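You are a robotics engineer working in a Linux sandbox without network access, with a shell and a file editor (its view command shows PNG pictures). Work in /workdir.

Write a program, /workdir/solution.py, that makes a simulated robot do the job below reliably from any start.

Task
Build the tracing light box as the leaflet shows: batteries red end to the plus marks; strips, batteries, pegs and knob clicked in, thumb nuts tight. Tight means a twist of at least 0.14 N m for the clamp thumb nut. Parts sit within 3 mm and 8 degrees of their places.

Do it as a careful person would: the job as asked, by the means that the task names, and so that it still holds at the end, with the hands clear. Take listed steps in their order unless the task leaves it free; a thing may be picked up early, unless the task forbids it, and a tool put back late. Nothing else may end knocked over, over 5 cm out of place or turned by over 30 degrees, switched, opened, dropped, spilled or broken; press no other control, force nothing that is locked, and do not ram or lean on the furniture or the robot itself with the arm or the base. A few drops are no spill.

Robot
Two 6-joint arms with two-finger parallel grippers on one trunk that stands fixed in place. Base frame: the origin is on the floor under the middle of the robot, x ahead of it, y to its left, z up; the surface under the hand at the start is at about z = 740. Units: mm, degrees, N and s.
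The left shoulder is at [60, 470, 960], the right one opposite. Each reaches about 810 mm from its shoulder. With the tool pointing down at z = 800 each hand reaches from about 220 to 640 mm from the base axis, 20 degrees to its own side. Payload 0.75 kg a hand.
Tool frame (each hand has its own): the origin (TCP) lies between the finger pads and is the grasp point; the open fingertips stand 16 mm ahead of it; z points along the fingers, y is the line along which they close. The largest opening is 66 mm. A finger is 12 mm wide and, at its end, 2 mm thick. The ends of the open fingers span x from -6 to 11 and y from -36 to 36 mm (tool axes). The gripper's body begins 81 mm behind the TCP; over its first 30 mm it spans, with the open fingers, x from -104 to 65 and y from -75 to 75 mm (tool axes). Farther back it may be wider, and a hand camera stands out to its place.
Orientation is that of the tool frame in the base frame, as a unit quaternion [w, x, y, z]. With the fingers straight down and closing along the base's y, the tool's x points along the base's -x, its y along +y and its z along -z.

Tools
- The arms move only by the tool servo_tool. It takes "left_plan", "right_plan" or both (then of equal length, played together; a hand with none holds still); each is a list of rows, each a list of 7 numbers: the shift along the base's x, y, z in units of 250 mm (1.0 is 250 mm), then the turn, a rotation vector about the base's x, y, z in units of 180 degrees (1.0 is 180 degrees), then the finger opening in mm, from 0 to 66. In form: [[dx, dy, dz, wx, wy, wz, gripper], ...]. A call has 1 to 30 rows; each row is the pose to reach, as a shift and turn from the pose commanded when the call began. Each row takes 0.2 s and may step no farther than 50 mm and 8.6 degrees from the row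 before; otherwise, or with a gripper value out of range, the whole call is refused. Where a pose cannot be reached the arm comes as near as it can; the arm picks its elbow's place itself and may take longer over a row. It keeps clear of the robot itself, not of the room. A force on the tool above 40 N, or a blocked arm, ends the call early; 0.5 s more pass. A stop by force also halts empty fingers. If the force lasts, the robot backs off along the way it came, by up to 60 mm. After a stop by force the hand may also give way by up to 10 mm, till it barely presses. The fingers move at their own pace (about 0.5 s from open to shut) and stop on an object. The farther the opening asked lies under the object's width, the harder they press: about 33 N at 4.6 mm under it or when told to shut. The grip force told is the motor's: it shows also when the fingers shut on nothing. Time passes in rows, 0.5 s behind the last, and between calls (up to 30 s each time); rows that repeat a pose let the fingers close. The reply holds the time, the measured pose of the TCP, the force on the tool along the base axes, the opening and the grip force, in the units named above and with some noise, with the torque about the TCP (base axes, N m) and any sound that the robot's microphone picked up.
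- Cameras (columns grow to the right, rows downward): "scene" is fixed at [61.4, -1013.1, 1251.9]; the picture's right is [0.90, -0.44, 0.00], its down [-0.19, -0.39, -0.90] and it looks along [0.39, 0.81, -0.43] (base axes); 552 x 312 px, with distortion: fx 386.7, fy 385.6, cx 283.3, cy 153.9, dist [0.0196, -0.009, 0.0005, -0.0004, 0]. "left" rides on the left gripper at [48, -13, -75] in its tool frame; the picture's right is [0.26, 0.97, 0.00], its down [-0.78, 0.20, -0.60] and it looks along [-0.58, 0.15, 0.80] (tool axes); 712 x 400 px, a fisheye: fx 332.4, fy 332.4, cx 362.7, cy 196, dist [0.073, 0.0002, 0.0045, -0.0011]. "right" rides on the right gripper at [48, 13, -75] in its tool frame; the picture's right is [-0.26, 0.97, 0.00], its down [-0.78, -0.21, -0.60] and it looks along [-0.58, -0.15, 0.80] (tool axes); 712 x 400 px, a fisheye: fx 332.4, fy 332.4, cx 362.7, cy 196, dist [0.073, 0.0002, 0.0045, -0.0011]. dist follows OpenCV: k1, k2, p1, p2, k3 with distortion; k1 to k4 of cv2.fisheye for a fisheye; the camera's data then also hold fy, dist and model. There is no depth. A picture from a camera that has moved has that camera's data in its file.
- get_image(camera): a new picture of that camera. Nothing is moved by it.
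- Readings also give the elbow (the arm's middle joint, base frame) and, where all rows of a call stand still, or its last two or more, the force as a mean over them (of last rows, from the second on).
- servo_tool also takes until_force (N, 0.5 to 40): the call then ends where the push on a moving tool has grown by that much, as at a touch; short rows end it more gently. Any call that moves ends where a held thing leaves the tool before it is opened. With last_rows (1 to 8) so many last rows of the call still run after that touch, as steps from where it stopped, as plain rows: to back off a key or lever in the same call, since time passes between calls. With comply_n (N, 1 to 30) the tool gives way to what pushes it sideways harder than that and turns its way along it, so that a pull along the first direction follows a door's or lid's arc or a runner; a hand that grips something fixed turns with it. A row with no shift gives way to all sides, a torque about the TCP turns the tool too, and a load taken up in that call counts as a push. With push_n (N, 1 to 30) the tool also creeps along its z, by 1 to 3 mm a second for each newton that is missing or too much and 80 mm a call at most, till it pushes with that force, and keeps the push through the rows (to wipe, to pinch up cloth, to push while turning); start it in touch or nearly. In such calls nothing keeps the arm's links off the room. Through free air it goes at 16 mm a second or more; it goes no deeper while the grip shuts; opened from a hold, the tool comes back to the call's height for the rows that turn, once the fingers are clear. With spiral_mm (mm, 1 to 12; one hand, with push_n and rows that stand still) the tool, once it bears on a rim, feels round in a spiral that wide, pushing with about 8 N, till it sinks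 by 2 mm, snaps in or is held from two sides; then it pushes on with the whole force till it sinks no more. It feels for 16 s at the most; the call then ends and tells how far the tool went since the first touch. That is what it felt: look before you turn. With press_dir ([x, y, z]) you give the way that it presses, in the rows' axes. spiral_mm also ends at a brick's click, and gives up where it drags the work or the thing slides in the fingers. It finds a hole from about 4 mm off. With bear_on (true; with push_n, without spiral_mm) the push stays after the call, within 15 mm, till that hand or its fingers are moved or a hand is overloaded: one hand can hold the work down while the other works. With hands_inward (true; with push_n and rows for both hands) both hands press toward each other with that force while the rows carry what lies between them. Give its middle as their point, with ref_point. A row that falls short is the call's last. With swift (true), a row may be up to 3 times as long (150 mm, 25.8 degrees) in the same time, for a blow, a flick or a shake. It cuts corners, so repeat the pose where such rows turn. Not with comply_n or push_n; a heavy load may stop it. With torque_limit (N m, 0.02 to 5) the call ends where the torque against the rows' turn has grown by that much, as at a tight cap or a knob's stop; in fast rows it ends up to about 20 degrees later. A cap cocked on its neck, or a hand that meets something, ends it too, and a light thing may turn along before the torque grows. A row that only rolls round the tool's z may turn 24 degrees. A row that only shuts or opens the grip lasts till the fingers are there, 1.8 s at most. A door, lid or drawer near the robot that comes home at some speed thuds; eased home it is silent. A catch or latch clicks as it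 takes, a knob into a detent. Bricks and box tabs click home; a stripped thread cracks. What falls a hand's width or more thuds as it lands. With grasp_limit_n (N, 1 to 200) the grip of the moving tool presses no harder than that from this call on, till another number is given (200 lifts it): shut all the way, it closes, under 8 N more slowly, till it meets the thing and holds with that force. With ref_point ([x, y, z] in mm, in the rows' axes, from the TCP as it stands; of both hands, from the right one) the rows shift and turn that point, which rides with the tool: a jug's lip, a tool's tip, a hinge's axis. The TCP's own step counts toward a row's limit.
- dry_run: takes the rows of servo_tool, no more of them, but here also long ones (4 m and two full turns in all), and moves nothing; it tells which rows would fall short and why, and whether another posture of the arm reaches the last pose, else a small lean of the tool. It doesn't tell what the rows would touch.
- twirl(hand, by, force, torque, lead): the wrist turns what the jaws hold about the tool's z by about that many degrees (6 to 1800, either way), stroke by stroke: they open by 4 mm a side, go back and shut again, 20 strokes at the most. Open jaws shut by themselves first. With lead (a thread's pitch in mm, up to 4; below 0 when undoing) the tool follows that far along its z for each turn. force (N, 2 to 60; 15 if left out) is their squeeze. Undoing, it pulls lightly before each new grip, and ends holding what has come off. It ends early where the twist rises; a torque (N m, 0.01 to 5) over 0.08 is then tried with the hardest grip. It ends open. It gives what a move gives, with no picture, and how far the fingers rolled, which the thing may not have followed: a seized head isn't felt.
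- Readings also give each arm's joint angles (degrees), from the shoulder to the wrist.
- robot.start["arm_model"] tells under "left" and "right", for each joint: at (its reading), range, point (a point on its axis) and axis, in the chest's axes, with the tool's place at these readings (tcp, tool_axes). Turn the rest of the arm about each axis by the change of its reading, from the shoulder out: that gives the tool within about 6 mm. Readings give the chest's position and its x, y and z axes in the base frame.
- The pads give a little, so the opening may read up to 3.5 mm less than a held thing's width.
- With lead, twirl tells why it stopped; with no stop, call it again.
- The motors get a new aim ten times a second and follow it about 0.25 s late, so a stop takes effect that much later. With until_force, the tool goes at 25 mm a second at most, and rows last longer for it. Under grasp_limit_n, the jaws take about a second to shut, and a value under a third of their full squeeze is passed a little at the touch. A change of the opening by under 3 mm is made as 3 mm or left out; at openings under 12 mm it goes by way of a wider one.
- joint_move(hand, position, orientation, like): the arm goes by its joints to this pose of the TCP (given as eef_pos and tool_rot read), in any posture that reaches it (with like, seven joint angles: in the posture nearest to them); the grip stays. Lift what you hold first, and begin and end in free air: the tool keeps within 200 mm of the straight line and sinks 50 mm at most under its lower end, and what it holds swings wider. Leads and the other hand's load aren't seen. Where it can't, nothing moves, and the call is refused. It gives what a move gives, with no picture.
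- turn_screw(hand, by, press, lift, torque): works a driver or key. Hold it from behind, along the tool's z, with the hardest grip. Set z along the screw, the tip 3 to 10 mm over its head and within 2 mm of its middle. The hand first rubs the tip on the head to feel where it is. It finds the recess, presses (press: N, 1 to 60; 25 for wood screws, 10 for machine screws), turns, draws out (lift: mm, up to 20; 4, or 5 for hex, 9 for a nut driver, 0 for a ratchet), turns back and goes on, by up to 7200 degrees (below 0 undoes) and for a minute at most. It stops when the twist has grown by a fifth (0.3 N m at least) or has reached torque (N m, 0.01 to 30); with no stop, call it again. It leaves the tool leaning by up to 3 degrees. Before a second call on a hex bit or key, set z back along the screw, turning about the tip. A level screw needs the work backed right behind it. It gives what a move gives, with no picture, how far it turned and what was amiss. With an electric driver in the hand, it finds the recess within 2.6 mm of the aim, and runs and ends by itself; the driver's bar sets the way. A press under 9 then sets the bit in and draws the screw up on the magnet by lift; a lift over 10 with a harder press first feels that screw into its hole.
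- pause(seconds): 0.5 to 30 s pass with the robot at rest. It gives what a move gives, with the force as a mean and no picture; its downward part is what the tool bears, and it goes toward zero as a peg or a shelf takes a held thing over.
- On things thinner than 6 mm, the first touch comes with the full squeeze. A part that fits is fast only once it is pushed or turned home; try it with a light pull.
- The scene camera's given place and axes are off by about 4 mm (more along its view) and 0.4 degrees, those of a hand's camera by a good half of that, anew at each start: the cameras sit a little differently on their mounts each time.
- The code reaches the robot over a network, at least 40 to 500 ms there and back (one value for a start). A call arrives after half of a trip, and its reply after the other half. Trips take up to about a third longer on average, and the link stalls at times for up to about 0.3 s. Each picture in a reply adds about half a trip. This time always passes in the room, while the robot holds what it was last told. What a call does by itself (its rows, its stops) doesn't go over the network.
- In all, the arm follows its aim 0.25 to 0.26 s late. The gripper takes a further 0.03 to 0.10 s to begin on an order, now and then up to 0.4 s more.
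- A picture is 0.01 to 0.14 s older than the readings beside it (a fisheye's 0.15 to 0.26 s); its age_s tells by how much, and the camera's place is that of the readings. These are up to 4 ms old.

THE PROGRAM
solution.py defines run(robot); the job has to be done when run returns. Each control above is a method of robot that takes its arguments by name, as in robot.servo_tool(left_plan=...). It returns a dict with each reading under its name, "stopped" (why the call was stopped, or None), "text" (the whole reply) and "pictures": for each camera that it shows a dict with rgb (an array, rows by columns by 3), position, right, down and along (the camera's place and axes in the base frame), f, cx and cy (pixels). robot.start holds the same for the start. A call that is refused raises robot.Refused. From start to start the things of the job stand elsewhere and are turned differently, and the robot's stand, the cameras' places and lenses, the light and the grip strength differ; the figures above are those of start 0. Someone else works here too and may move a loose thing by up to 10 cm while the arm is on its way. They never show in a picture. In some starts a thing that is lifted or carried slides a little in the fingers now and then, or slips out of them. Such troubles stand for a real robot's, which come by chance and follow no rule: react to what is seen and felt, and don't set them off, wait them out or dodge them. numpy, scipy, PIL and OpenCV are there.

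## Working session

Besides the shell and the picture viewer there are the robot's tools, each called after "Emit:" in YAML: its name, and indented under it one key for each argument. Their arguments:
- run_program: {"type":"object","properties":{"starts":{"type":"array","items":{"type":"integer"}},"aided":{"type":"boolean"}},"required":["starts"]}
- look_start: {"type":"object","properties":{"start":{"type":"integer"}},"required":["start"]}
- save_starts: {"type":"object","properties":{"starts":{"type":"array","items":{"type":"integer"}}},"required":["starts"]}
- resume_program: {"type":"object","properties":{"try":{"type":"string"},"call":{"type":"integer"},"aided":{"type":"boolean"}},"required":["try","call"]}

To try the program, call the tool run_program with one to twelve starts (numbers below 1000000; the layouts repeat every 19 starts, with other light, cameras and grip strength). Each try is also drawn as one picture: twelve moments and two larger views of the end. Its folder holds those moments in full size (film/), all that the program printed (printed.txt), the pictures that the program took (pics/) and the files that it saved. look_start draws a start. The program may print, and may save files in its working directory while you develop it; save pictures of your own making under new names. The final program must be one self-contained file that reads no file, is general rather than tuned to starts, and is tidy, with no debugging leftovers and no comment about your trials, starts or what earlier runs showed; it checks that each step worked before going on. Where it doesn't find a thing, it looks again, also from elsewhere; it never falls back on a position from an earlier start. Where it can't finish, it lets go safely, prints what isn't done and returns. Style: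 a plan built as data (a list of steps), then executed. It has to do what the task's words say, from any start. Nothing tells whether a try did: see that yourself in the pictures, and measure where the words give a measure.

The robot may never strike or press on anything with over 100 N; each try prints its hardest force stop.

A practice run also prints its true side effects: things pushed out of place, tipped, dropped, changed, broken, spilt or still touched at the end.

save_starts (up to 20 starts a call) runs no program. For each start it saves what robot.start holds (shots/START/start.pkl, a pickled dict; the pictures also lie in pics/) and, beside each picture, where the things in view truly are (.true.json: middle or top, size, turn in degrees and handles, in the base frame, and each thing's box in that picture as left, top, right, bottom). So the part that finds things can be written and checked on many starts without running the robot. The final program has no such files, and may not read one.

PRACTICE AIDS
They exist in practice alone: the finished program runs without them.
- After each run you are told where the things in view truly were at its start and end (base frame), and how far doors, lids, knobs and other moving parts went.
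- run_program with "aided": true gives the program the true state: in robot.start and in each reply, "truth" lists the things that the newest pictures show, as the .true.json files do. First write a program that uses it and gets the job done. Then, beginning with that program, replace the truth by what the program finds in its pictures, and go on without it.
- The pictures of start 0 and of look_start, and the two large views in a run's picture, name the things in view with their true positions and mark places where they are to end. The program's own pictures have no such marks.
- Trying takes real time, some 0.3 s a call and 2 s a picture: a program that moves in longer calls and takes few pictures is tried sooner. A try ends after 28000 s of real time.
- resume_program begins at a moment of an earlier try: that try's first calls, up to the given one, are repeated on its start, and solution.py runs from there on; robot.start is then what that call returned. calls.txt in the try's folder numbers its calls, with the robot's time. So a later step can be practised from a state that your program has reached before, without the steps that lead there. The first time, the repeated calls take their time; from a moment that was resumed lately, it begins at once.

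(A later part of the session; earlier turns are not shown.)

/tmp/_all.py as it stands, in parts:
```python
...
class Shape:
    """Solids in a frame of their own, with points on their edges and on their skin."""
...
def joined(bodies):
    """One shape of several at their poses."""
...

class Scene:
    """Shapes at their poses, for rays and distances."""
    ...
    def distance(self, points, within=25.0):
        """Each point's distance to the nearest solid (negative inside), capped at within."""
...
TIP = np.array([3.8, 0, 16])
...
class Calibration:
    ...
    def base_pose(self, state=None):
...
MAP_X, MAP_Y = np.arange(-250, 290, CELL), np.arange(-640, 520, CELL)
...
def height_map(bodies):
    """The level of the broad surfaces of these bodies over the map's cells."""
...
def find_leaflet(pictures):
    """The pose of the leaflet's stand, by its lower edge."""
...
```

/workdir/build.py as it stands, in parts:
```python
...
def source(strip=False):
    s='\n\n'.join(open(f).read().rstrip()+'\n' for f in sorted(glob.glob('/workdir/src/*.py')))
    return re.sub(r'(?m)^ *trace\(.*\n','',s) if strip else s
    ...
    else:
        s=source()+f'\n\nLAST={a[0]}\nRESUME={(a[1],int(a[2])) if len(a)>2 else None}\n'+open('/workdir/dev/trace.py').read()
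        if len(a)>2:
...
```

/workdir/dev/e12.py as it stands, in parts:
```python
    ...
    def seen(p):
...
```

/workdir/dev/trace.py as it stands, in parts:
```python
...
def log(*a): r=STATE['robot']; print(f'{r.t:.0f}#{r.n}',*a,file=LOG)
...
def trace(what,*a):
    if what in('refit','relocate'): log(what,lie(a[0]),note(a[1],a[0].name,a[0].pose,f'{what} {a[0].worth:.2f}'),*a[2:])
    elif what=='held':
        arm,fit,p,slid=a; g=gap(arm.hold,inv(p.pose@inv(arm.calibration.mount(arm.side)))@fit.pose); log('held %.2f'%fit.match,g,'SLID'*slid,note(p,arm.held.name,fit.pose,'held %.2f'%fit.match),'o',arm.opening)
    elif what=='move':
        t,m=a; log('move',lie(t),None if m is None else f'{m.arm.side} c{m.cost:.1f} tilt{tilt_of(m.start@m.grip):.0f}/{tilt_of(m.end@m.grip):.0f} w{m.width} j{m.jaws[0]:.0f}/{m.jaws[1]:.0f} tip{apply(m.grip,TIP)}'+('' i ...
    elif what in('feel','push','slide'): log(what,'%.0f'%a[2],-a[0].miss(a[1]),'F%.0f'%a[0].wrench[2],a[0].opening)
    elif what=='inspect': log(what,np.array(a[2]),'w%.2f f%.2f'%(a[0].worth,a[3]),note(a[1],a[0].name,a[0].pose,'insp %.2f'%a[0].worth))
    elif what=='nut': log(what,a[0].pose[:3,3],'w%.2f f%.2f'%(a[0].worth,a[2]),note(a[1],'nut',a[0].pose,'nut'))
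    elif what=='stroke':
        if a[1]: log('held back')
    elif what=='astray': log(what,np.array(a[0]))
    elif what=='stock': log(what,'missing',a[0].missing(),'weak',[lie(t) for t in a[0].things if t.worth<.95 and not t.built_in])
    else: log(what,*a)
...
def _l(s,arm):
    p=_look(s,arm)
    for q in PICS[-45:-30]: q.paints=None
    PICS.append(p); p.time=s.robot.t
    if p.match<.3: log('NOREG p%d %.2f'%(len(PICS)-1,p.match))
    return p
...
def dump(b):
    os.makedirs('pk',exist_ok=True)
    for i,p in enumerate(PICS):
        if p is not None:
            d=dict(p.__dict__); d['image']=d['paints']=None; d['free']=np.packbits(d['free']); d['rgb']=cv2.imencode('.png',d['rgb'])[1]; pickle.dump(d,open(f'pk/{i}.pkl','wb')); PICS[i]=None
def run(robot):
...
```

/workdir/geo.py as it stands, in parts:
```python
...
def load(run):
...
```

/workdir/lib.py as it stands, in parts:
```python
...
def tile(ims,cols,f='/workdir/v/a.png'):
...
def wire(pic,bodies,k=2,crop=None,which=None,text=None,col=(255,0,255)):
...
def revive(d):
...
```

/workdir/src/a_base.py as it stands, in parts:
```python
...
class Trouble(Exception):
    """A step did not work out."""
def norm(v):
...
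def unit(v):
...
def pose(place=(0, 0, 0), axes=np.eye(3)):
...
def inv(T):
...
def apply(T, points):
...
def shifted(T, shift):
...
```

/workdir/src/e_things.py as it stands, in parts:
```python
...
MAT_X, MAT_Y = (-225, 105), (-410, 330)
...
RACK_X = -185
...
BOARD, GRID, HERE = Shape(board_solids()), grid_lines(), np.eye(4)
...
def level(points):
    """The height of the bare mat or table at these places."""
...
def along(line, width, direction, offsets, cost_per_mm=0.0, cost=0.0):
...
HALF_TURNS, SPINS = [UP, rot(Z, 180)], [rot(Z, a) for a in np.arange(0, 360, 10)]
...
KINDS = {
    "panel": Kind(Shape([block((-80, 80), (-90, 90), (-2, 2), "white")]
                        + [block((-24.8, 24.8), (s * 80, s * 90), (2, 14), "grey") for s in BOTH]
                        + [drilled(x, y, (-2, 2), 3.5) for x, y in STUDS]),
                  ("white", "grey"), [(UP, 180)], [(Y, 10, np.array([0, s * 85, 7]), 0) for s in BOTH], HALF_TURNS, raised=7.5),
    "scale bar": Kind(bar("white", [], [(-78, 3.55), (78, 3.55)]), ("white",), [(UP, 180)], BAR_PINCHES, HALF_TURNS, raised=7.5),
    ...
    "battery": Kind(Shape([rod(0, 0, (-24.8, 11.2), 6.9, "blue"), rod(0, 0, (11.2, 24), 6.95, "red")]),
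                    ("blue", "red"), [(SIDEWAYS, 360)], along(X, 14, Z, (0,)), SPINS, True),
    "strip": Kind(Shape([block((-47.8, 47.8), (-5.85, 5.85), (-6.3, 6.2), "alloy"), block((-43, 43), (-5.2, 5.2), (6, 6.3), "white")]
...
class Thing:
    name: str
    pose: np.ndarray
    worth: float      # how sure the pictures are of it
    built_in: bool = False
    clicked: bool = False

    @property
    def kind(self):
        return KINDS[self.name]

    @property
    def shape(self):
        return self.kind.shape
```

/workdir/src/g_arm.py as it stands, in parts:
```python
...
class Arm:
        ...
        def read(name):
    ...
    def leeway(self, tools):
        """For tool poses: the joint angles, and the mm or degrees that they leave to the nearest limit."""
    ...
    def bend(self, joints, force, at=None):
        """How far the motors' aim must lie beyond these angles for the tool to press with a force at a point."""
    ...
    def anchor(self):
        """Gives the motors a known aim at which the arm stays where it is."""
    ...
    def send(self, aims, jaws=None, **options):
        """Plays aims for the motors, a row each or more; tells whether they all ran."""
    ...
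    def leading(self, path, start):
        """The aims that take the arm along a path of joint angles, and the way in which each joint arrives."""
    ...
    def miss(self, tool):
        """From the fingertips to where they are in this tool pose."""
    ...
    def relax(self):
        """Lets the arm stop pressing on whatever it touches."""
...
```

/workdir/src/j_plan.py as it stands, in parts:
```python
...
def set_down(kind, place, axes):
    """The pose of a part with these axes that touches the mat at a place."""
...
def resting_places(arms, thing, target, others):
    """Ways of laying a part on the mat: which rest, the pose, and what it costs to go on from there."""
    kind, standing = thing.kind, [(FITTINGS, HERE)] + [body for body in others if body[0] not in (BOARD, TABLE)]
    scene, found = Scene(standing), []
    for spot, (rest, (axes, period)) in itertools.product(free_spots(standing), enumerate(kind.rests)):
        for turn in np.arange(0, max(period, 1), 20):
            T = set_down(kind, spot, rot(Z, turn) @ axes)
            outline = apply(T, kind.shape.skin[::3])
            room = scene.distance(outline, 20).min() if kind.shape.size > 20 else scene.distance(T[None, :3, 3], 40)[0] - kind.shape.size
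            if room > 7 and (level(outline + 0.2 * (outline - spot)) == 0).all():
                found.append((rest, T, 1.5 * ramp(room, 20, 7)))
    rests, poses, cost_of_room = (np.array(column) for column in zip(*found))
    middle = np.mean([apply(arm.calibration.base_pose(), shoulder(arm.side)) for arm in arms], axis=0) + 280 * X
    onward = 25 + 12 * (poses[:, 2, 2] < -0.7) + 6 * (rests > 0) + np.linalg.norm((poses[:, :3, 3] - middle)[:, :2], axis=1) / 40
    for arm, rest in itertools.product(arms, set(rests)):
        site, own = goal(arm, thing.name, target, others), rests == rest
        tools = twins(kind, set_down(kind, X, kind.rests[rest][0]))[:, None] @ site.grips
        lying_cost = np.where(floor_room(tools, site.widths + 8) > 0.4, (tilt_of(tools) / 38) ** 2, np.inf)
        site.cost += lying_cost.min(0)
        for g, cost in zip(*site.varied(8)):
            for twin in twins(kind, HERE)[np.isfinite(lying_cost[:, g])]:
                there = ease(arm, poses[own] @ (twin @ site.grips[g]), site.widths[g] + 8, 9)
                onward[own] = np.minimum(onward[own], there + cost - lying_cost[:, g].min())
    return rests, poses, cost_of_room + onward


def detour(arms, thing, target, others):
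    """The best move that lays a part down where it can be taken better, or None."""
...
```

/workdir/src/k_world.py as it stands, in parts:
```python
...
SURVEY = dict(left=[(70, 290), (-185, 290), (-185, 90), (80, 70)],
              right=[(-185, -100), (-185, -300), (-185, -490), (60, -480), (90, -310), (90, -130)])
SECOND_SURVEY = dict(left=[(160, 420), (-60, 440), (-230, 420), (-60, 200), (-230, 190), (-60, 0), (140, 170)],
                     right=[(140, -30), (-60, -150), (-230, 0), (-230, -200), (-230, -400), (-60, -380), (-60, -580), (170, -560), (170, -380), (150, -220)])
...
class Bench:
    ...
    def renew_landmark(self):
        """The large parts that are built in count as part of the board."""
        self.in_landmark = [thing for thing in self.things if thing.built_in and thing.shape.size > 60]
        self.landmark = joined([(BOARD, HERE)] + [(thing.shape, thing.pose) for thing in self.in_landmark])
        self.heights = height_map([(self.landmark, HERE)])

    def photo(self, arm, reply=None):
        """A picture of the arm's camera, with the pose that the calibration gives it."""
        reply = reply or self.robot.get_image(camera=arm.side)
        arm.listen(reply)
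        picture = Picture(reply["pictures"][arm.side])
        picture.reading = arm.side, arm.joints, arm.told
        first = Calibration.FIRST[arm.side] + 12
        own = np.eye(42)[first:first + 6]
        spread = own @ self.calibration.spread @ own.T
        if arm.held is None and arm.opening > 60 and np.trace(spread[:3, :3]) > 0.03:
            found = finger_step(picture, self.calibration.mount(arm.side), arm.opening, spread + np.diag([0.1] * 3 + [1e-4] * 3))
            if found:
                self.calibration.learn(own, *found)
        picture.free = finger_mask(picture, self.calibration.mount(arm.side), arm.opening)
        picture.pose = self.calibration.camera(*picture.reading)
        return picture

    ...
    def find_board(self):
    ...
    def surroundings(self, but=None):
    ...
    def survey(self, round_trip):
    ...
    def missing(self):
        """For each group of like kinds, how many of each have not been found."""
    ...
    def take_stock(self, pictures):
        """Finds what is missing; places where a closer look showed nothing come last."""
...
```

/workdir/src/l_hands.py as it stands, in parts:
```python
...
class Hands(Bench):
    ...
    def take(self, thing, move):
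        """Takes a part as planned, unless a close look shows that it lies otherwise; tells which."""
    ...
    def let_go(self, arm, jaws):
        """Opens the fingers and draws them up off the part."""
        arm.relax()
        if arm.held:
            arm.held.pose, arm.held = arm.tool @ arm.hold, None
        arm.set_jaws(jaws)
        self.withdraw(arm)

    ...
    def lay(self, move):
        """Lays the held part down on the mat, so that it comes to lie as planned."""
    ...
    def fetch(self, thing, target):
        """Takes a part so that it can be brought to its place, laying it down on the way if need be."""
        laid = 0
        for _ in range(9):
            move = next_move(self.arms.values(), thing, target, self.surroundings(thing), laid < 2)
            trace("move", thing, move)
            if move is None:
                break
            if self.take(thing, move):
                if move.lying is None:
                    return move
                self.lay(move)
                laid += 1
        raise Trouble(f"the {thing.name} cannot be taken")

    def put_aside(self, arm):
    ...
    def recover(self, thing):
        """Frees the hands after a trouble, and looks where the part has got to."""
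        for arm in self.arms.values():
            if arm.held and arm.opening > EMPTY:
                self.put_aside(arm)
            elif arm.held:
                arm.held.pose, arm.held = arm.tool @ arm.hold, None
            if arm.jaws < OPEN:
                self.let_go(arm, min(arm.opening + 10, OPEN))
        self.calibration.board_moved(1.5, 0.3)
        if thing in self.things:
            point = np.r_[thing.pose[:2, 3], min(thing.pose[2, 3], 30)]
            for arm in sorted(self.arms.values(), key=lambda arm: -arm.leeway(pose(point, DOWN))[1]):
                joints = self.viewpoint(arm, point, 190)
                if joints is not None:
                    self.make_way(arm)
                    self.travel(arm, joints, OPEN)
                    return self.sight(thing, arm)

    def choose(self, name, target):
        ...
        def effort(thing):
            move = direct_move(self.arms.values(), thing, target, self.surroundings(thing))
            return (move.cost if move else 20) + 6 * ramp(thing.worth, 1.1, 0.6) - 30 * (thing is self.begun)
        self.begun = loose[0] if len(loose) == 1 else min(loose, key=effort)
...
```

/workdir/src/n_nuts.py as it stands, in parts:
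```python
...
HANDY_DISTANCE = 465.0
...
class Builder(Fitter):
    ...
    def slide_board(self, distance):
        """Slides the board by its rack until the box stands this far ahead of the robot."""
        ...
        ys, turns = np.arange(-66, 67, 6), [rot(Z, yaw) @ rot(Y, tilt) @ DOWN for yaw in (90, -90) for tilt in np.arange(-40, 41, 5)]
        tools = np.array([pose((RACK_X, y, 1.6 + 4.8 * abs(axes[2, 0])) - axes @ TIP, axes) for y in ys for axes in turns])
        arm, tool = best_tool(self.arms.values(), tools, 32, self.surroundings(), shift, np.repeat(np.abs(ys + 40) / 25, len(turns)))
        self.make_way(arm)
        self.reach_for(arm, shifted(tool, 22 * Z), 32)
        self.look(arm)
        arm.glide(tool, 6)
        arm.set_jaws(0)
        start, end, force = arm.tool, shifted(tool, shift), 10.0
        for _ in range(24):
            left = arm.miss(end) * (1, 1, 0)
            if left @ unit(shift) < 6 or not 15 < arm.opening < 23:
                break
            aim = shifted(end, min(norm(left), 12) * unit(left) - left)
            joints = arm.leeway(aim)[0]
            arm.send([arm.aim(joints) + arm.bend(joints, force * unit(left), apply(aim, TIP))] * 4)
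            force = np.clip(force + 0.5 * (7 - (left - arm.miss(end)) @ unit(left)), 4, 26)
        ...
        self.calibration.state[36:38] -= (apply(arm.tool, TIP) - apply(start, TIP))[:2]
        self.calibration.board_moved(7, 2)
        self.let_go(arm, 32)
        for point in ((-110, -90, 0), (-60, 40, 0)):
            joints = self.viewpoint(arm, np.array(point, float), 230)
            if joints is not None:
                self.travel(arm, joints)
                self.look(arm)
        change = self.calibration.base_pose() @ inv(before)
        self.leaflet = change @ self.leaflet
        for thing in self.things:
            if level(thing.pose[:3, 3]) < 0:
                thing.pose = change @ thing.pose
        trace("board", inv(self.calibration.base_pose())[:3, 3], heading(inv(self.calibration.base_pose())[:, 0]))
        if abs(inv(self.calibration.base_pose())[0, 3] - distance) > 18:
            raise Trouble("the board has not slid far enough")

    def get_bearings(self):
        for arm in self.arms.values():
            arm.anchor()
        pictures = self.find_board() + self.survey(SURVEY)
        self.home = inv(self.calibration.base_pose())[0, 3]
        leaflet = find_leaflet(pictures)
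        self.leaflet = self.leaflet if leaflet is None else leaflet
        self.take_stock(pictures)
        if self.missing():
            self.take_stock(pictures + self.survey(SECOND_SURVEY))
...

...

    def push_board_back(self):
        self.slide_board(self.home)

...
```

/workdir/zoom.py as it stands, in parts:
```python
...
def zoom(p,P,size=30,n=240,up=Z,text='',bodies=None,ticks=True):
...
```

```bash
cd /workdir; df -h /workdir | tail -1; du -sh runs; ls runs/020_start0/pics | head -4
python - <<'E'
def sub(f,a,b):
    s=open('/workdir/'+f).read(); assert a in s,(f,a); open('/workdir/'+f,'w').write(s.replace(a,b,1))
sub('dev/trace.py',"d['free']=np.packbits(d['free']); d['rgb']=cv2.imencode('.png',d['rgb'])[1];","d['free']=cv2.imencode('.png',d['free'].astype(np.uint8))[1]; d['rgb']=None;")
sub('dev/trace.py',"p.time=s.robot.t","p.time=s.robot.t; p.call=s.robot.n; p.bodies=[(t.name,t.pose) for t in s.things]")
sub('src/l_hands.py','''                arm.held.pose, arm.held = arm.tool @ arm.hold, None
            if arm.jaws''','''                below = (arm.tool @ arm.hold)[:3, 3]
                arm.held.pose = shifted(set_down(arm.held.kind, below, arm.held.kind.rests[0][0]), self.ground(below) * Z)
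                arm.held = None
            if arm.jaws''')
sub('src/l_hands.py',"point = np.r_[thing.pose[:2, 3], min(thing.pose[2, 3], 30)]","point = thing.pose[:3, 3]")
sub('src/k_world.py','''    def photo(''','''    def ground(self, point):
        return self.heights[np.abs(MAP_X - point[0]).argmin(), np.abs(MAP_Y - point[1]).argmin()]

    def photo(''')
sub('src/k_world.py','''        self.heights = height_map([(self.landmark, HERE)])
''','''        self.heights = height_map([(self.landmark, HERE)])
''')
sub('src/k_world.py','''        self.in_landmark = [thing for thing in self.things if thing.built_in and thing.shape.size > 60]
        self.landmark = joined([(BOARD, HERE)] + [(thing.shape, thing.pose) for thing in self.in_landmark])
        self.heights = height_map([(self.landmark, HERE)])
''','''        large = [thing for thing in self.things if thing.built_in and thing.shape.size > 60]
        if large != self.in_landmark:
            self.in_landmark, self.landmark = large, joined([(BOARD, HERE)] + [(thing.shape, thing.pose) for thing in large])
            self.heights = height_map([(self.landmark, HERE)])
''')
E
python build.py 99
```

```text
/dev/vda        252G  2.2G   79G   3% /
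641M	runs
543_right.json
543_right.png
545_right.json
545_right.png
```

Emit:
run_program:
  starts: [19,23,26]

```text
start 19: the program ran to its end; ended at 293 s after 158 calls; force stops 0; side effects: lbox lamp is still touched; picture: runs/021_start19/film.png
truly, at the start (base frame, mm): diffuser panel middle [536.0, 243.0, 762.0], turned -112.0 degrees; peg bar middle [385.0, 165.0, 761.0], turned -90.0 degrees; scale bar middle [325.0, 165.0, 761.0], turned -90.0 degrees; battery middle [654.0, -323.0, 747.0], turned -88.0 degrees; battery middle [606.0, -543.0, 747.0], turned -150.0 degrees; battery middle [448.0, -410.0, 756.0], turned 8.0 degrees; battery middle [369.0, -367.0, 756.0], turned 150.0 degrees; led strip middle [530.0, -285.0, 755.0], turned -90.0 degrees; led strip middle [337.0, -272.0, 755.0], turned -70.0 degrees; led strip middle [511.0, -399.0, 755.0], turned 155.0 degrees; led strip middle [598.0, -438.0, 755.0], turned -135.0 degrees; led strip middle [376.0, -533.0, 746.0], turned 178.0 degrees; clamp thumb nut middle [286.0, 34.0, 755.0], turned 92.0 degrees; clamp thumb nut middle [545.0, 77.0, 755.0], turned -93.0 degrees; clamp thumb nut middle [399.0, 16.0, 755.0], turned -85.0 degrees; clamp thumb nut middle [398.0, -118.0, 755.0], turned 130.0 degrees
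truly, at the end (base frame, mm): diffuser panel middle [519.0, 239.0, 762.0], turned -119.0 degrees; peg bar middle [363.0, 159.0, 761.0], turned -92.0 degrees; scale bar middle [303.0, 160.0, 761.0], turned -92.0 degrees; battery middle [447.0, -204.0, 770.0], turned -92.0 degrees; battery middle [507.0, -205.0, 770.0], turned -92.0 degrees; battery middle [477.0, -205.0, 771.0], turned -91.0 degrees; battery middle [537.0, -206.0, 770.0], turned -91.0 degrees; led strip middle [475.0, -72.0, 780.0], turned -92.0 degrees; led strip middle [304.0, -277.0, 755.0], turned -71.0 degrees; led strip middle [475.0, -408.0, 755.0], turned 154.0 degrees; led strip middle [561.0, -449.0, 755.0], turned -136.0 degrees; led strip middle [376.0, -533.0, 746.0], turned 178.0 degrees; clamp thumb nut middle [261.0, 30.0, 755.0], turned 91.0 degrees; clamp thumb nut middle [521.0, 67.0, 755.0], turned -95.0 degrees; clamp thumb nut middle [373.0, 9.0, 755.0], turned -87.0 degrees; clamp thumb nut middle [369.0, -125.0, 755.0], turned 129.0 degrees
CRASH ^^
  File "solution.py", line 1749, in refit_held
    picture = self.look(arm)
  File "solution.py", line 2335, in _l
    for q in PICS[-45:-30]: q.paints=None
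                            ^^^^^^^^
AttributeError: 'NoneType' object has no attribute 'paints' and no __dict__ for setting new attributes

start 23: the program ran to its end; ended at 194 s after 116 calls; force stops 0; side effects: none; picture: runs/021_start23/film.png
truly, at the start (base frame, mm): diffuser panel middle [565.0, 265.0, 765.0], turned -90.0 degrees; peg bar middle [435.0, 265.0, 761.0], turned -90.0 degrees; scale bar middle [375.0, 265.0, 761.0], turned -90.0 degrees; battery middle [621.0, -393.0, 751.0], turned -90.0 degrees; battery middle [696.0, -310.0, 747.0], turned 95.0 degrees; battery middle [565.0, -304.0, 756.0], turned -42.0 degrees; battery middle [353.0, -349.0, 756.0], turned -142.0 degrees; led strip middle [532.0, -182.0, 755.0], turned 101.0 degrees; led strip middle [410.0, -307.0, 755.0], turned -90.0 degrees; led strip middle [514.0, -441.0, 746.0], turned 107.0 degrees; led strip middle [489.0, -296.0, 755.0], turned -172.0 degrees; led strip middle [583.0, -240.0, 755.0], turned -96.0 degrees; clamp thumb nut middle [427.0, 120.0, 755.0], turned -90.0 degrees; clamp thumb nut middle [448.0, 61.0, 755.0], turned -66.0 degrees; clamp thumb nut middle [427.0, 10.0, 755.0], turned -90.0 degrees; clamp thumb nut middle [338.0, -256.0, 755.0], turned 103.0 degrees
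truly, at the end (base frame, mm): diffuser panel middle [486.0, 252.0, 765.0], turned -90.0 degrees; peg bar middle [355.0, 253.0, 761.0], turned -91.0 degrees; scale bar middle [295.0, 253.0, 761.0], turned -91.0 degrees; battery middle [569.0, -425.0, 747.0], turned -55.0 degrees; battery middle [696.0, -310.0, 747.0], turned 95.0 degrees; battery middle [485.0, -315.0, 756.0], turned -41.0 degrees; battery middle [274.0, -365.0, 756.0], turned -142.0 degrees; led strip middle [450.0, -195.0, 755.0], turned 101.0 degrees; led strip middle [329.0, -320.0, 755.0], turned -90.0 degrees; led strip middle [514.0, -441.0, 746.0], turned 107.0 degrees; led strip middle [408.0, -309.0, 755.0], turned -172.0 degrees; led strip middle [502.0, -252.0, 755.0], turned -95.0 degrees; clamp thumb nut middle [345.0, 107.0, 755.0], turned -90.0 degrees; clamp thumb nut middle [366.0, 48.0, 755.0], turned -66.0 degrees; clamp thumb nut middle [345.0, -3.0, 755.0], turned -90.0 degrees; clamp thumb nut middle [256.0, -269.0, 755.0], turned 103.0 degrees
FAILED 2 click in battery 1 the battery cannot be taken

start 26: the program ran to its end; ended at 358 s after 161 calls; force stops 0; side effects: lbox cell is still touched; picture: runs/021_start26/film.png
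truly, at the start (base frame, mm): diffuser panel middle [508.0, 356.0, 765.0], turned 81.0 degrees; peg bar middle [385.0, 315.0, 761.0], turned -90.0 degrees; scale bar middle [325.0, 315.0, 761.0], turned -90.0 degrees; battery middle [312.0, -341.0, 752.0], turned -95.0 degrees; battery middle [366.0, -89.0, 756.0], turned -41.0 degrees; battery middle [351.0, -310.0, 756.0], turned -109.0 degrees; led strip middle [502.0, -201.0, 755.0], turned -180.0 degrees; led strip middle [308.0, -204.0, 755.0], turned 175.0 degrees; led strip middle [516.0, -349.0, 746.0], turned 92.0 degrees; led strip middle [606.0, -298.0, 755.0], turned 164.0 degrees; led strip middle [634.0, -174.0, 746.0], turned 177.0 degrees; clamp thumb nut middle [381.0, 150.0, 755.0], turned -102.0 degrees; clamp thumb nut middle [396.0, 107.0, 755.0], turned 28.0 degrees; clamp thumb nut middle [542.0, 221.0, 755.0], turned 159.0 degrees; clamp thumb nut middle [389.0, 21.0, 755.0], turned -139.0 degrees; flat peg middle [473.0, 208.0, 753.0], turned -117.0 degrees
truly, at the end (base frame, mm): diffuser panel middle [477.0, 359.0, 765.0], turned 81.0 degrees; peg bar middle [353.0, 318.0, 761.0], turned -90.0 degrees; scale bar middle [294.0, 318.0, 761.0], turned -90.0 degrees; battery middle [447.0, -41.0, 775.0], turned -89.0 degrees; battery middle [507.0, -41.0, 770.0], turned -90.0 degrees; battery middle [537.0, -41.0, 770.0], turned -90.0 degrees; battery middle [477.0, -41.0, 770.0], turned -90.0 degrees; led strip middle [472.0, -197.0, 755.0], turned -180.0 degrees; led strip middle [278.0, -201.0, 755.0], turned 176.0 degrees; led strip middle [516.0, -349.0, 746.0], turned 92.0 degrees; led strip middle [577.0, -294.0, 755.0], turned 167.0 degrees; led strip middle [634.0, -174.0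, 746.0], turned 177.0 degrees; clamp thumb nut middle [349.0, 153.0, 755.0], turned -102.0 degrees; clamp thumb nut middle [364.0, 110.0, 755.0], turned 29.0 degrees; clamp thumb nut middle [510.0, 224.0, 755.0], turned 159.0 degrees; clamp thumb nut middle [357.0, 24.0, 755.0], turned -139.0 degrees
CRASH ^^
  File "solution.py", line 1749, in refit_held
    picture = self.look(arm)
  File "solution.py", line 2335, in _l
    for q in PICS[-45:-30]: q.paints=None
                            ^^^^^^^^
AttributeError: 'NoneType' object has no attribute 'paints' and no __dict__ for setting new attributes
```

```bash
cd /workdir; sed -i 's/for q in PICS\[-45:-30\]: q.paints=None/for q in filter(None,PICS[-45:-30]): q.paints=None/' dev/trace.py; cut -c1-170 runs/021_start19/log.txt | head -90; echo; cut -c1-170 runs/021_start23/log.txt | grep -v slide | head -24
```

```text
0#0 ===== 0 find the box and the parts
42#24 stock missing [] weak ['knob [-162.  -425.9   -0.6] t2 w0.83']
42#24 ===== 1 draw the board within easy reach
63#29 slide 13 [38.1 -0.3  0.8] F0 19.8
65#30 slide 17 [37.7 -0.5  0.8] F0 19.8
66#31 slide 18 [32.6 -1.7  0.8] F1 19.8
67#32 slide 17 [24.9 -5.1  0.7] F2 19.8
69#33 slide 21 [24.9 -5.   0.8] F-0 20.1
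70#34 slide 24 [24.7 -5.   0.9] F-1 20.1
72#35 slide 20 [ 9.4 -4.9  0.8] F4 19.8
73#36 slide 24 [ 9.4 -4.7  0.8] F3 19.8
74#37 slide 26 [ 9.3 -4.7  0.7] F3 19.8
76#38 slide 26 [ 9.2 -4.7  0.8] F2 19.8
77#39 slide 26 [ 9.2 -4.6  0.8] F0 19.8
78#40 slide 26 [ 9.1 -4.6  0.9] F1 19.8
80#41 slide 26 [ 9.1 -4.6  0.9] F1 19.8
81#42 slide 26 [ 9.1 -4.6  0.9] F-1 19.8
82#43 slide 26 [ 8.9 -4.6  0.8] F0 19.8
84#44 slide 26 [ 8.9 -4.5  0.8] F-0 19.8
85#45 slide 26 [ 8.8 -4.5  0.8] F-0 19.8
87#46 slide 26 [ 8.8 -4.5  0.8] F-1 19.8
88#47 slide 26 [ 8.7 -4.5  0.8] F-0 19.8
89#48 slide 26 [ 8.7 -4.4  0.8] F0 19.8
91#49 slide 26 [ 8.7 -4.4  0.8] F1 19.8
92#50 slide 26 [ 8.6 -4.3  0.8] F0 19.8
94#51 slide 26 [ 8.6 -4.3  0.7] F0 19.8
95#52 slide 26 [ 8.5 -4.2  0.7] F0 19.8
109#62 board [476.5 -63.1 748.4] -0.8577602237673935
109#62 ===== 2 click in battery 1
109#62 move battery [-135.7 -306.8    6.6] t90 w1.28 right c0.7 tilt5/11 w14 j27/27 tip[0.  4.  0.3]
114#64 refit battery [-132.  -301.6    6.6] t90 w1.34 p13 m0.70
114#64 move battery [-132.  -301.6    6.6] t90 w1.34 right c0.7 tilt5/11 w14 j27/27 tip[0.  4.  0.3]
116#66 refit battery [-132.  -301.7    6.4] t90 w1.35 p14 m0.71
120#68 miss [0.5 0.8 0.6]
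129#72 held 0.52 [ 0.2  0.2  0.3 -0.   0.5  0.1]  p15 m0.61 o 12.5
133#74 feel 0 [-0.5  0.1 11.2] F-0 12.5
135#75 feel 0 [0.1 0.3 5.8] F-0 12.5
136#76 feel 0 [0.4 0.  4.6] F4 12.5
136#77 held 0.50 [-0.1 -0.1  0.6 -0.   0.7  0.1]  p16 m0.58 o 12.5
140#78 push 9 [-0.2  0.4  3.7] F5 12.5
143#79   > heard: snap
143#79 push 14 [-1.  -0.1 -0.9] F7 12.5
150#85 inspect [ 0.5 -1.   1.5] w1.27 f0.58 p17 m0.65
150#85 ===== 3 click in battery 2
150#85 move battery [ 140.8 -470.6   -1.1] t90 w1.24 right c0.6 tilt5/5 w14 j27/27 tip[ 0.   4.  -0.3]
156#87 refit battery [ 142.2 -470.1   -2.5] t89 w1.28 p18 m0.63
160#89 miss [ 0.9  0.2 -0. ]
167#93 held 0.46 [ 0.3  0.1 -0.6 -0.   0.3 -0.4]  p19 m0.65 o 12.5
171#95 feel 0 [-2.4 -0.2 10.1] F-0 12.5
173#96 feel 0 [-0.3  0.3  6. ] F1 12.5
180#98 feel 1 [1.3 0.7 4.5] F2 12.5
180#99 held 0.46 [-0.2 -0.   0.  -0.  -1.1 -0.1]  p20 m0.63 o 12.5
184#100   > heard: snap
184#100 push 9 [-0.9  0.1 -0.2] F4 12.5
192#106 inspect [0.3 0.9 0.8] w1.26 f0.53 p21 m0.62
192#106 ===== 4 click in battery 3
192#106 move battery [ -56.9 -350.1    6.5] t90 w1.31 right c1.3 tilt5/5 w14 j27/27 tip[ 0.  -4.  -0.3]
196#108 refit battery [ -55.9 -350.1    7. ] t92 w1.37 p22 m0.77
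200#110 miss [-0.1 -0.  -0. ]
209#114 held 0.56 [ 0.3  0.1  0.1 -0.   0.2  0.6]  p23 m0.66 o 12.5
212#116 feel 0 [-0.7  0.3 11.6] F0 12.5
214#117 feel 0 [0.4 0.1 6.9] F-1 12.5
222#119 feel 1 [0.9 0.8 4.3] F1 12.5
222#120 held 0.58 [ 0.2  0.  -0.3  0.   0.1 -0. ]  p24 m0.63 o 12.5
225#121   > heard: snap
225#121 push 9 [-0.6  0.2  2. ] F5 12.5
233#127 inspect [0.4 2.2 0.2] w1.29 f0.63 p25 m0.68
233#127 ===== 5 click in battery 4
233#127 move battery [ 183.2 -248.7   -1.7] t90 w1.26 right c2.8 tilt20/0 w14 j27/27 tip[0. 1. 0.]
242#130 refit battery [ 184.5 -248.3   -2.9] t89 w1.29 p26 m0.61
247#132 miss [ 0.1 -1.4 -0.7]
253#136 held 0.52 [-0.8 -0.   0.9  0.  -1.4 -0.4]  p27 m0.70 o 12.5
257#138 feel 0 [-0.6 -0.2 11.8] F-0 12.5
259#139 feel 0 [-1.5  0.1  6. ] F-1 12.5
260#140 feel 0 [-0.5  0.9  3.7] F5 12.5
260#141 held 0.51 [ 0.4 -0.1 -0.4 -0.   1.8 -0.1]  p28 m0.71 o 12.5
264#142 push 9 [0.2 0.3 3.4] F9 12.5
267#143   > heard: snap
267#143 push 14 [-0.4  0.3 -0.8] F9 12.5
274#149 inspect [ 0.6 -0.6  0.3] w1.28 f0.58 p29 m0.66
274#149 ===== 6 click in LED strip 1
274#149 move strip [  25.  -225.     7.2] t0 w1.53 right c1.7 tilt10/10 w12 j25/25 tip[ 0.4  0.  -2.5]
280#151 refit strip [  25.6 -224.7    7.4] t5 w1.44 p30 m0.73
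286#154 miss [-1.4 -0.5 -0.3]
293#158 Traceback (most recent call last):
  File "solution.py", line 2350, in run
    keep(b,k); log('=====',k,step.title); t0=robot.t; trouble=carry_out(b,step); dump(b)
                                                              ~~~~~~~~~^^^^^^^^
  File "solution.py", line 2268, in carry_out
    step.action(builder, thing, step.place)

0#0 ===== 0 find the box and the parts
9#5 NOREG p0 0.28
43#24 stock missing [] weak ['flat peg [-185.5    1.5   17.5] t80 w0.65']
43#24 ===== 1 draw the board within easy reach
112#62 board [498.1  29.  749.6] -0.34966946604639015
112#62 TROUBLE the board has not slid far enough
168#100 board [472.4  25.1 749.5] -0.6233806076961506
168#100 ===== 2 click in battery 1
168#100 move battery [ 150.2 -419.5    3.9] t102 w1.25 right c1.7 tilt20/11 w14 j27/27 tip[ 0.   4.  -0.3]
174#102 refit battery [ 150.2 -419.5    3.9] t102 w-0.01 p16 m0.62
174#102 relocate battery [  91.4 -440.4   -2.2] t90 w0.66 p16 m0.62 True
177#104 refit battery [  91.4 -440.4   -2.2] t90 w0.63 p17 m0.63
177#104 relocate battery [  98.3 -450.2   -3.3] t90 w1.36 p17 m0.63 True
177#104 move battery [  98.3 -450.2   -3.3] t90 w1.36 None
177#104 TROUBLE the battery cannot be taken
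183#106 refit battery [  98.3 -451.2   -3.2] t91 w1.36 p18 m0.73
183#106 move battery [  98.3 -451.2   -3.2] t91 w1.36 None
183#106 TROUBLE the battery cannot be taken
185#108 refit battery [  98.3 -451.3   -2.7] t90 w1.36 p19 m0.73
185#108 move battery [  98.3 -451.3   -2.7] t90 w1.36 None
185#108 TROUBLE the battery cannot be taken
188#110 refit battery [  98.2 -451.3   -2.5] t90 w1.37 p20 m0.74
188#110 move battery [  98.2 -451.3   -2.5] t90 w1.37 None
188#110 TROUBLE the battery cannot be taken
```

```bash
cd /workdir; cat > dev/off.py <<'E'
from lib import *
from types import SimpleNamespace as NS
import glob,os
def trace(*a): pass
import lib; lib.trace=trace
def startbench(s):
    r=pickle.load(open(f'/workdir/shots/{s}/start.pkl','rb')); b=Builder(NS(start=r)); return b,b.find_board()
def rundir(name): return glob.glob(f'/workdir/runs/{name.replace("_","*_start")}')[0]
def pic(name,i):
    D=rundir(name); d=pickle.load(open(f'{D}/pk/{i}.pkl','rb')); d['free']=cv2.imdecode(d['free'],0)>0
    d['rgb']=np.ascontiguousarray(cv2.imread(f'{D}/pics/{d["call"]:03d}_{d["reading"][0]}.png')[...,::-1]); return revive(d)
def bench(name,k,i=None):
    b,_=startbench(0); d=pickle.load(open(f'{rundir(name)}/ck{k}.pkl','rb')); b.calibration.__dict__.update(d['cal']); b.things=[Thing(**t) for t in d['things']]; b.leaflet=d['leaflet']
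    if i is not None:
        p=pic(name,i); old=b.things; b.things=[Thing(n,T,1,any(t.built_in and t.name==n and np.allclose(t.pose,T) for t in old)) for n,T in p.bodies]
    b.renew_landmark(); return b
E
cat > dev/pv.py <<'E'
# pv.py mode RUN i... : mode f = full pictures with all bodies, c = close-ups
from off import *
from zoom import *
import sys
mode=sys.argv[1]; ims=[]; todo=[]
for a in sys.argv[2:]:
    if '_' in a: name=a
    elif '-' in a: lo,hi=map(int,a.split('-')); todo+=[(name,i) for i in range(lo,hi+1)]
    else: todo.append((name,int(a)))
for name,i in todo:
    p=pic(name,i); n,T=getattr(p,'held',(None,None)); own=[(KINDS[n].shape,T)] if n else []
    if mode=='f':
        im=wire(p,own+[(KINDS[m].shape,U) for m,U in p.bodies if not n or m!=n or norm(U[:3,3]-T[:3,3])>25]+[(Shape(BOARD.solids[4:14]),HERE)],1); k=1 if len(todo)<5 else .72; im=cv2.resize(im,None,fx=k,fy=k,interpolation=cv2.INTER_AREA)
    elif n: im=zoom(p,T[:3,3],max(56,2.4*KINDS[n].shape.size),200 if len(todo)>12 else 260,ticks=False,bodies=own)
    else: continue
    cv2.putText(im,f'{name} p{i} {getattr(p,"note","")}',(3,im.shape[0]-6),0,.4,(0,255,255),1); ims.append(im)
tile(ims,min(len(ims),(2 if len(todo)<5 else 3) if mode=='f' else 8 if len(todo)>12 else 6))
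E
./py dev/pv.py f 021_23 16 18; tail -2 runs/021_start23/calls.txt; tail -1 runs/021_start23/log.txt
```

```text
115 194.2 s servo_tool
116 194.3 s get_image
194#116 TROUBLE the battery cannot be taken[ WARN:0@0.433] global loadsave.cpp:275 findDecoder imread_('/workdir/runs/021_start23/pics/102_right.png'): can't open/read file: check file path/integrity
Traceback (most recent call last):
  File "/workdir/dev/pv.py", line 11, in <module>
    p=pic(name,i); n,T=getattr(p,'held',(None,None)); own=[(KINDS[n].shape,T)] if n else []
  File "/workdir/dev/off.py", line 11, in pic
    d['rgb']=np.ascontiguousarray(cv2.imread(f'{D}/pics/{d["call"]:03d}_{d["reading"][0]}.png')[...,::-1]); return revive(d)
                                  ~~~~~~~~~~~~~~~~~~~~~~~~~~~~~~~~~~~~~~~~~~~~~~~~~~~~~~~~~~~~~^^^^^^^^^^
TypeError: 'NoneType' object is not subscriptable
```

View /workdir/v/a.png

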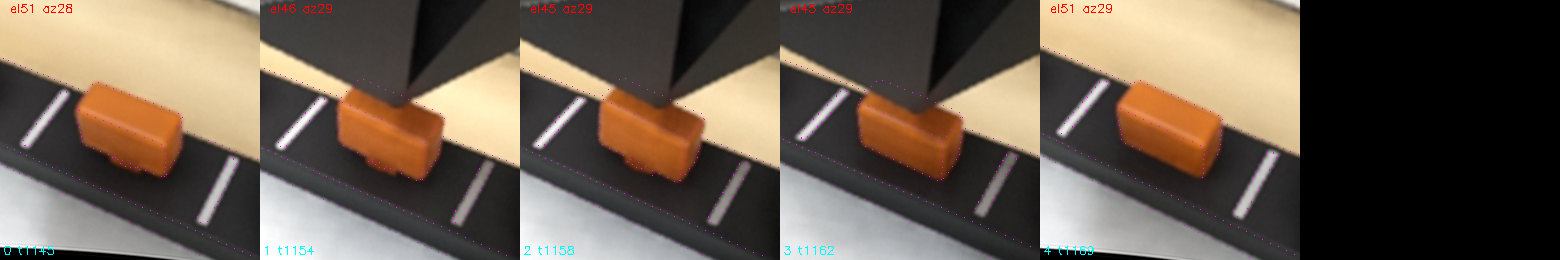

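```bash
cd /workdir; ls runs/021_start23/pics | grep png | tr '\n' ' '; grep get_image runs/021_start23/calls.txt | cut -d' ' -f1 | tr '\n' ' '; ls runs/020_start0/pics | grep png | tr '\n' ' ';  grep get_image runs/020_start0/calls.txt | cut -d' ' -f1 | tail -20| tr '\n' ' '
```

```text
000_left.png 000_right.png 000_scene.png 006_left.png 009_left.png 011_left.png 014_left.png 018_right.png 020_right.png 023_right.png 025_right.png 028_right.png 030_right.png 033_right.png 075_right.png 078_right.png 080_right.png 120_right.png 123_right.png 125_right.png 128_right.png 130_right.png 132_right.png 135_right.png 137_right.png 139_right.png 141_right.png 5 7 9 11 14 16 18 20 22 24 26 60 62 64 98 100 102 104 106 108 110 112 114 116 543_right.png 545_right.png 549_right.png 551_right.png 553_right.png 557_right.png 561_right.png 566_right.png 571_right.png 577_right.png 582_right.png 586_left.png 638_left.png 435 437 439 445 451 457 464 476 478 482 484 486 490 494 499 504 509 514 518 569 
```

```bash
cd /workdir; python - <<'E'
s=open('dev/off.py').read()
s=s.replace("""cv2.imread(f'{D}/pics/{d["call"]:03d}_{d["reading"][0]}.png')""","""cv2.imread(sorted((f for f in glob.glob(D+'/pics/*.png') if '/000_' not in f),key=lambda f:int(f.split('/')[-1].split('_')[0]))[i])""")
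open('dev/off.py','w').write(s)
E
./py dev/pv.py f 021_23 16 18
```

```text
(no output)
```

View /workdir/v/a.png

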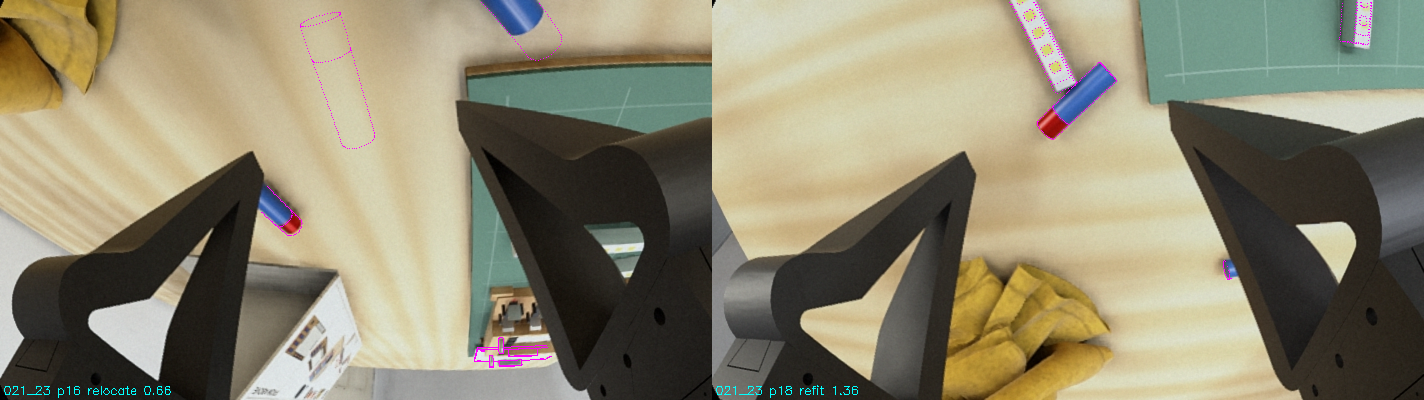

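```bash
cd /workdir; ./py - <<'E'
from off import *
import json
for s in range(19):
    b,_=startbench(s); B=b.calibration.base_pose(); seen={}
    for f in glob.glob(f'shots/{s}/pics/*.true.json'):
        d=json.load(open(f))
        for t in (d if isinstance(d,list) else d.get('things',[])):
            if 'middle' in t: seen[(t['name'],tuple(np.round(t['middle'])))]=t
    out=[]
    for (n,m),t in seen.items():
        p=apply(B,m)
        if p[0]<-205 or (p[0]>85 or p[1]<-390 or p[1]>315) and abs(m[2]-747)>1.6 and 'panel' not in n and m[2]<755 or p[0]>85 and not any(k in n for k in('batt','strip')): out.append(f'{n[-6:]}({p[0]:.0f},{p[1]:.0f},{m[2]-749:.0f})')
    print(s,len(seen),' '.join(out))
E
```

```text
0 0 
1 0 
2 0 
3 0 
4 0 
5 0 
6 0 
7 0 
8 0 
9 0 
10 0 
11 0 
12 0 
13 0 
14 0 
15 0 
16 0 
17 0 
18 0 
```

```bash
cd /workdir; ls shots/3 shots/3/pics; head -c 500 shots/3/pics/*scene.true.json
```

```text
shots/3:
pics
start.pkl

shots/3/pics:
000_left.json
000_left.png
000_left.true.json
000_right.json
000_right.png
000_right.true.json
000_scene.json
000_scene.png
000_scene.true.json
{"time_s": 0.0, "things": [{"name": "diffuser panel", "centre": [541.0, 341.0, 765.0], "size": [180.0, 160.0, 16.0], "yaw": -179.0, "tilt": 0, "foot_top_z": [757.0, 773.0], "box": [165, 212, 248, 273]}, {"name": "peg bar", "centre": [385.0, 315.0, 761.0], "size": [180.0, 20.0, 8.0], "yaw": -90.0, "tilt": 0, "foot_top_z": [757.0, 765.0], "box": [257, 210, 277, 272]}, {"name": "scale bar", "centre": [325.0, 315.0, 761.0], "size": [180.0, 20.0, 8.0], "yaw": -90.0, "tilt": 0, "foot_top_z": [757.0, 7
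```

```bash
cd /workdir; ./py - <<'E'
from off import *
import json
for s in range(19):
    seen={}
    for f in glob.glob(f'shots/{s}/pics/*.true.json'):
        for t in json.load(open(f))['things']: seen[(t['name'],tuple(np.round(t['centre'])))]=t
    pb=[m for n,m in seen if n=='peg bar'][0]; B=np.array(pb)-(-120,225,0); out=[]
    if s==0: print(set(n for n,m in seen))
    for (n,m),t in seen.items():
        p=m-B; small=not any(k in n for k in('batt','strip','panel','bar')); odd=min(abs(t['foot_top_z'][1]-t['foot_top_z'][0]-h) for h in (7,12,13,14,16,8,18,19))>.6 or 747.5<m[2]<752
        if p[0]<-208 or small and m[2]<752 or odd: out.append(f'{n[-6:]}({p[0]:.0f},{p[1]:.0f},{m[2]-749:.0f})')
    print(s,len(seen),' '.join(out))
E
```

```text
{'peg bar', 'led strip', 'diffuser panel', 'clamp thumb nut', 'scale bar', 'battery'}
0 16  panel(31,303,13) mb nut(-219,94,6)
1 16 mb nut(-215,153,6)
2 16  panel(10,307,12) attery(-108,-429,3)
3 16  strip(-144,-415,5) mb nut(-214,98,6) mb nut(118,56,1)
4 16 attery(66,-433,2) mb nut(-217,-296,6)
5 16  strip(111,-294,6) mb nut(114,-30,0) mb nut(-217,-185,6)
6 16  panel(30,303,13) attery(55,-433,2)  strip(-164,-422,4) mb nut(-211,106,6)
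7 16 attery(-193,-431,3)
8 16 mb nut(-215,-55,6)
9 16  strip(46,-427,4) mb nut(-214,-223,6)
10 16  panel(67,283,15) attery(98,-442,-2)
11 16  panel(31,311,13) mb nut(-216,-12,6)
12 16  panel(35,298,13)  strip(-90,-445,3)  strip(-19,-431,4)  strip(65,-421,5)
13 16 
14 16 
15 16  strip(-86,-434,3) mb nut(-214,-139,6)
16 16  strip(40,-428,4)  strip(125,-363,3) mb nut(-212,89,6) mb nut(-212,-75,6)
17 16 mb nut(119,-7,1)
18 16  panel(19,290,15)  strip(38,-423,4)
```

```bash
cd /workdir; cat > dev/ed.py <<'E'
def sub(f,a,b):
    f='/workdir/'+(f if '/' in f else 'src/'+f); s=open(f).read(); assert a in s,(f,a); open(f,'w').write(s.replace(a,b,1))
def between(f,a,z,b):
    f='/workdir/'+(f if '/' in f else 'src/'+f); s=open(f).read(); i=s.index(a); j=s.index(z,i+1) if z else len(s); open(f,'w').write(s[:i]+b+s[j:])
E
./py - <<'E'
from ed import *
sub('e_things.py','along(X, 14, Z, (0,)), SPINS','along(X, 14, Z, (0, -10, 10, -18, 18), 0.15), SPINS')
sub('e_things.py','''    clicked: bool = False
''','''    clicked: bool = False
    setbacks: int = 0
''')
sub('j_plan.py','''    for arm, rest in itertools.product(arms, set(rests)):
''','''    for arm, rest in itertools.product(arms, set(rests) if target is not None else ()):
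''')
sub('l_hands.py','''            if move is None:
                break
            if self.take''','''            if move is None and not self.unblock(thing):
                break
            if move and self.take''')
sub('l_hands.py','''        raise Trouble(f"the {thing.name} cannot be taken")
''','''        thing.setbacks += 1
        raise Trouble(f"the {thing.name} cannot be taken")

    def move_aside(self, thing):
        """Lays a part on a free spot of the mat; tells whether there is a way to."""
        for _ in range(3):
            move = detour(self.arms.values(), thing, None, self.surroundings(thing))
            trace("move", thing, move)
            if move is None:
                return False
            if self.take(thing, move):
                self.lay(move)
                return True
        return False

    def unblock(self, thing):
        """Takes away a loose part that lies close beside this one; tells whether there was one."""
        outline = apply(thing.pose, thing.shape.skin)
        gaps = {other: Scene([(other.shape, other.pose)]).distance(outline, 30).min()
                for other in self.things if other is not thing and not other.built_in and other.shape.size < 60}
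        return any(self.move_aside(other) for other in sorted(gaps, key=gaps.get) if gaps[other] < 25)
''')
sub('l_hands.py','- 30 * (thing is self.begun)','+ 25 * thing.setbacks - 20 * (thing is self.begun)')
between('n_nuts.py','        start, end, force = arm.tool','        arm.relax()','''        start, end, force = arm.tool, shifted(tool, shift), 14.0
        for _ in range(24):
            left = arm.miss(end) * (1, 1, 0)
            if left @ unit(shift) < 8 or not 15 < arm.opening < 23:
                break
            way = unit(left + 20 * unit(shift))
            aim = shifted(end, 10 * way - left)
            joints = arm.leeway(aim)[0]
            arm.send([arm.leading([joints], arm.joints)[0][0] + arm.bend(joints, force * way + 6 * Z, apply(aim, TIP))] * 4)
            force = np.clip(force + 0.5 * (6 - (left - arm.miss(end)) @ way), 4, 30)
            trace("slide", arm, end, force)
''')
between('n_nuts.py','        change = self.calibration.base_pose() @','        trace("board"','''        self.leaflet = self.calibration.base_pose() @ inv(before) @ self.leaflet
        self.things = [thing for thing in self.things if level(apply(thing.pose, thing.shape.skin)).min() == 0 or thing.shape.size > 60
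                       or thing.pose[0, 3] < RACK_X and level(thing.pose[:3, 3]) == 0]
''')
between('n_nuts.py','    def get_bearings','    def push_board_back','''    def complete_stock(self, pictures):
        for round_trip in (SURVEY, SECOND_SURVEY):
            if self.missing():
                pictures = pictures + self.survey(round_trip)
                self.take_stock(pictures)
        trace("stock", self)

    def get_bearings(self):
        for arm in self.arms.values():
            arm.anchor()
        pictures = self.find_board() + self.survey(SURVEY)
        self.home = inv(self.calibration.base_pose())[0, 3]
        leaflet = find_leaflet(pictures)
        self.leaflet = self.leaflet if leaflet is None else leaflet
        self.take_stock(pictures)
        trace("stock", self)

    def draw_board_near(self):
        for thing in list(self.things):
            if thing.pose[0, 3] < MAT_X[0] - 3 and MAT_Y[0] - 30 < thing.pose[1, 3] < MAT_Y[1] + 30 and thing.worth > 0.9:
                self.move_aside(thing)
        self.slide_board(HANDY_DISTANCE)
        self.complete_stock([])

''')
sub('dev/trace.py',"""    elif what in('feel','push','slide'): log(what,'%.0f'%a[2],-a[0].miss(a[1]),'F%.0f'%a[0].wrench[2],a[0].opening)""","""    elif what in('feel','push','slide'): log(what,'%.0f'%a[2],-a[0].miss(a[1]),'F%.0f'%a[0].wrench[2*(what!='slide')],a[0].opening)""")
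E
cat > dev/sum.py <<'E'
# sum.py RUN : troubles and step times
import sys,glob,re
for d in sorted(glob.glob(f'/workdir/runs/{sys.argv[1]}*')):
    L=open(d+'/log.txt').read().split('\n'); out=[]; cur=None; ts=[]
    for l in L:
        m=re.match(r'(\d+)#(\d+) (.*)',l)
        if not m: continue
        t,r=int(m[1]),m[3]
        if r.startswith('====='): cur=r.split()[1]; ts.append((cur,t))
        elif re.match('TROUBLE|REFUSED|NOREG|astray|Traceback|relocate',r) or 'SLID' in r or ' LAY' in r or r.startswith('  >') and 'snap' not in r and 'twist' not in r and 'torque' not in r:
            k=r[:60] if r[0] in 'TR ' else 'LAY' if ' LAY' in r else 'SLID' if 'SLID' in r else r.split()[0]
            if out and out[-1][:2]==[cur,k]: out[-1][2]+=1
            else: out.append([cur,k,1,t])
    print(d.split('/')[-1],' '.join(f'{a}:{t2-t1}' for (a,t1),(b,t2) in zip(ts,ts[1:]+[('',t)])))
    print('   ',' | '.join(f'{c}@{t} {k.strip()}'+(f' x{n}' if n>1 else '') for c,k,n,t in out)[:int(sys.argv[2]) if len(sys.argv)>2 else 900])
E
cat > lg <<'E'
#!/bin/bash
# lg RUN_START from_step [to_step]
f=$(ls -d /workdir/runs/${1/_/*_start})/log.txt
awk -v a=$2 -v b=${3:-$2} '/=====/{s=$3} s>=a&&s<=b' $f | sed 's/  */ /g; s/\[ /[/g' | cut -c1-165
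E
chmod +x lg; python build.py 99
```

```text
(no output)
```

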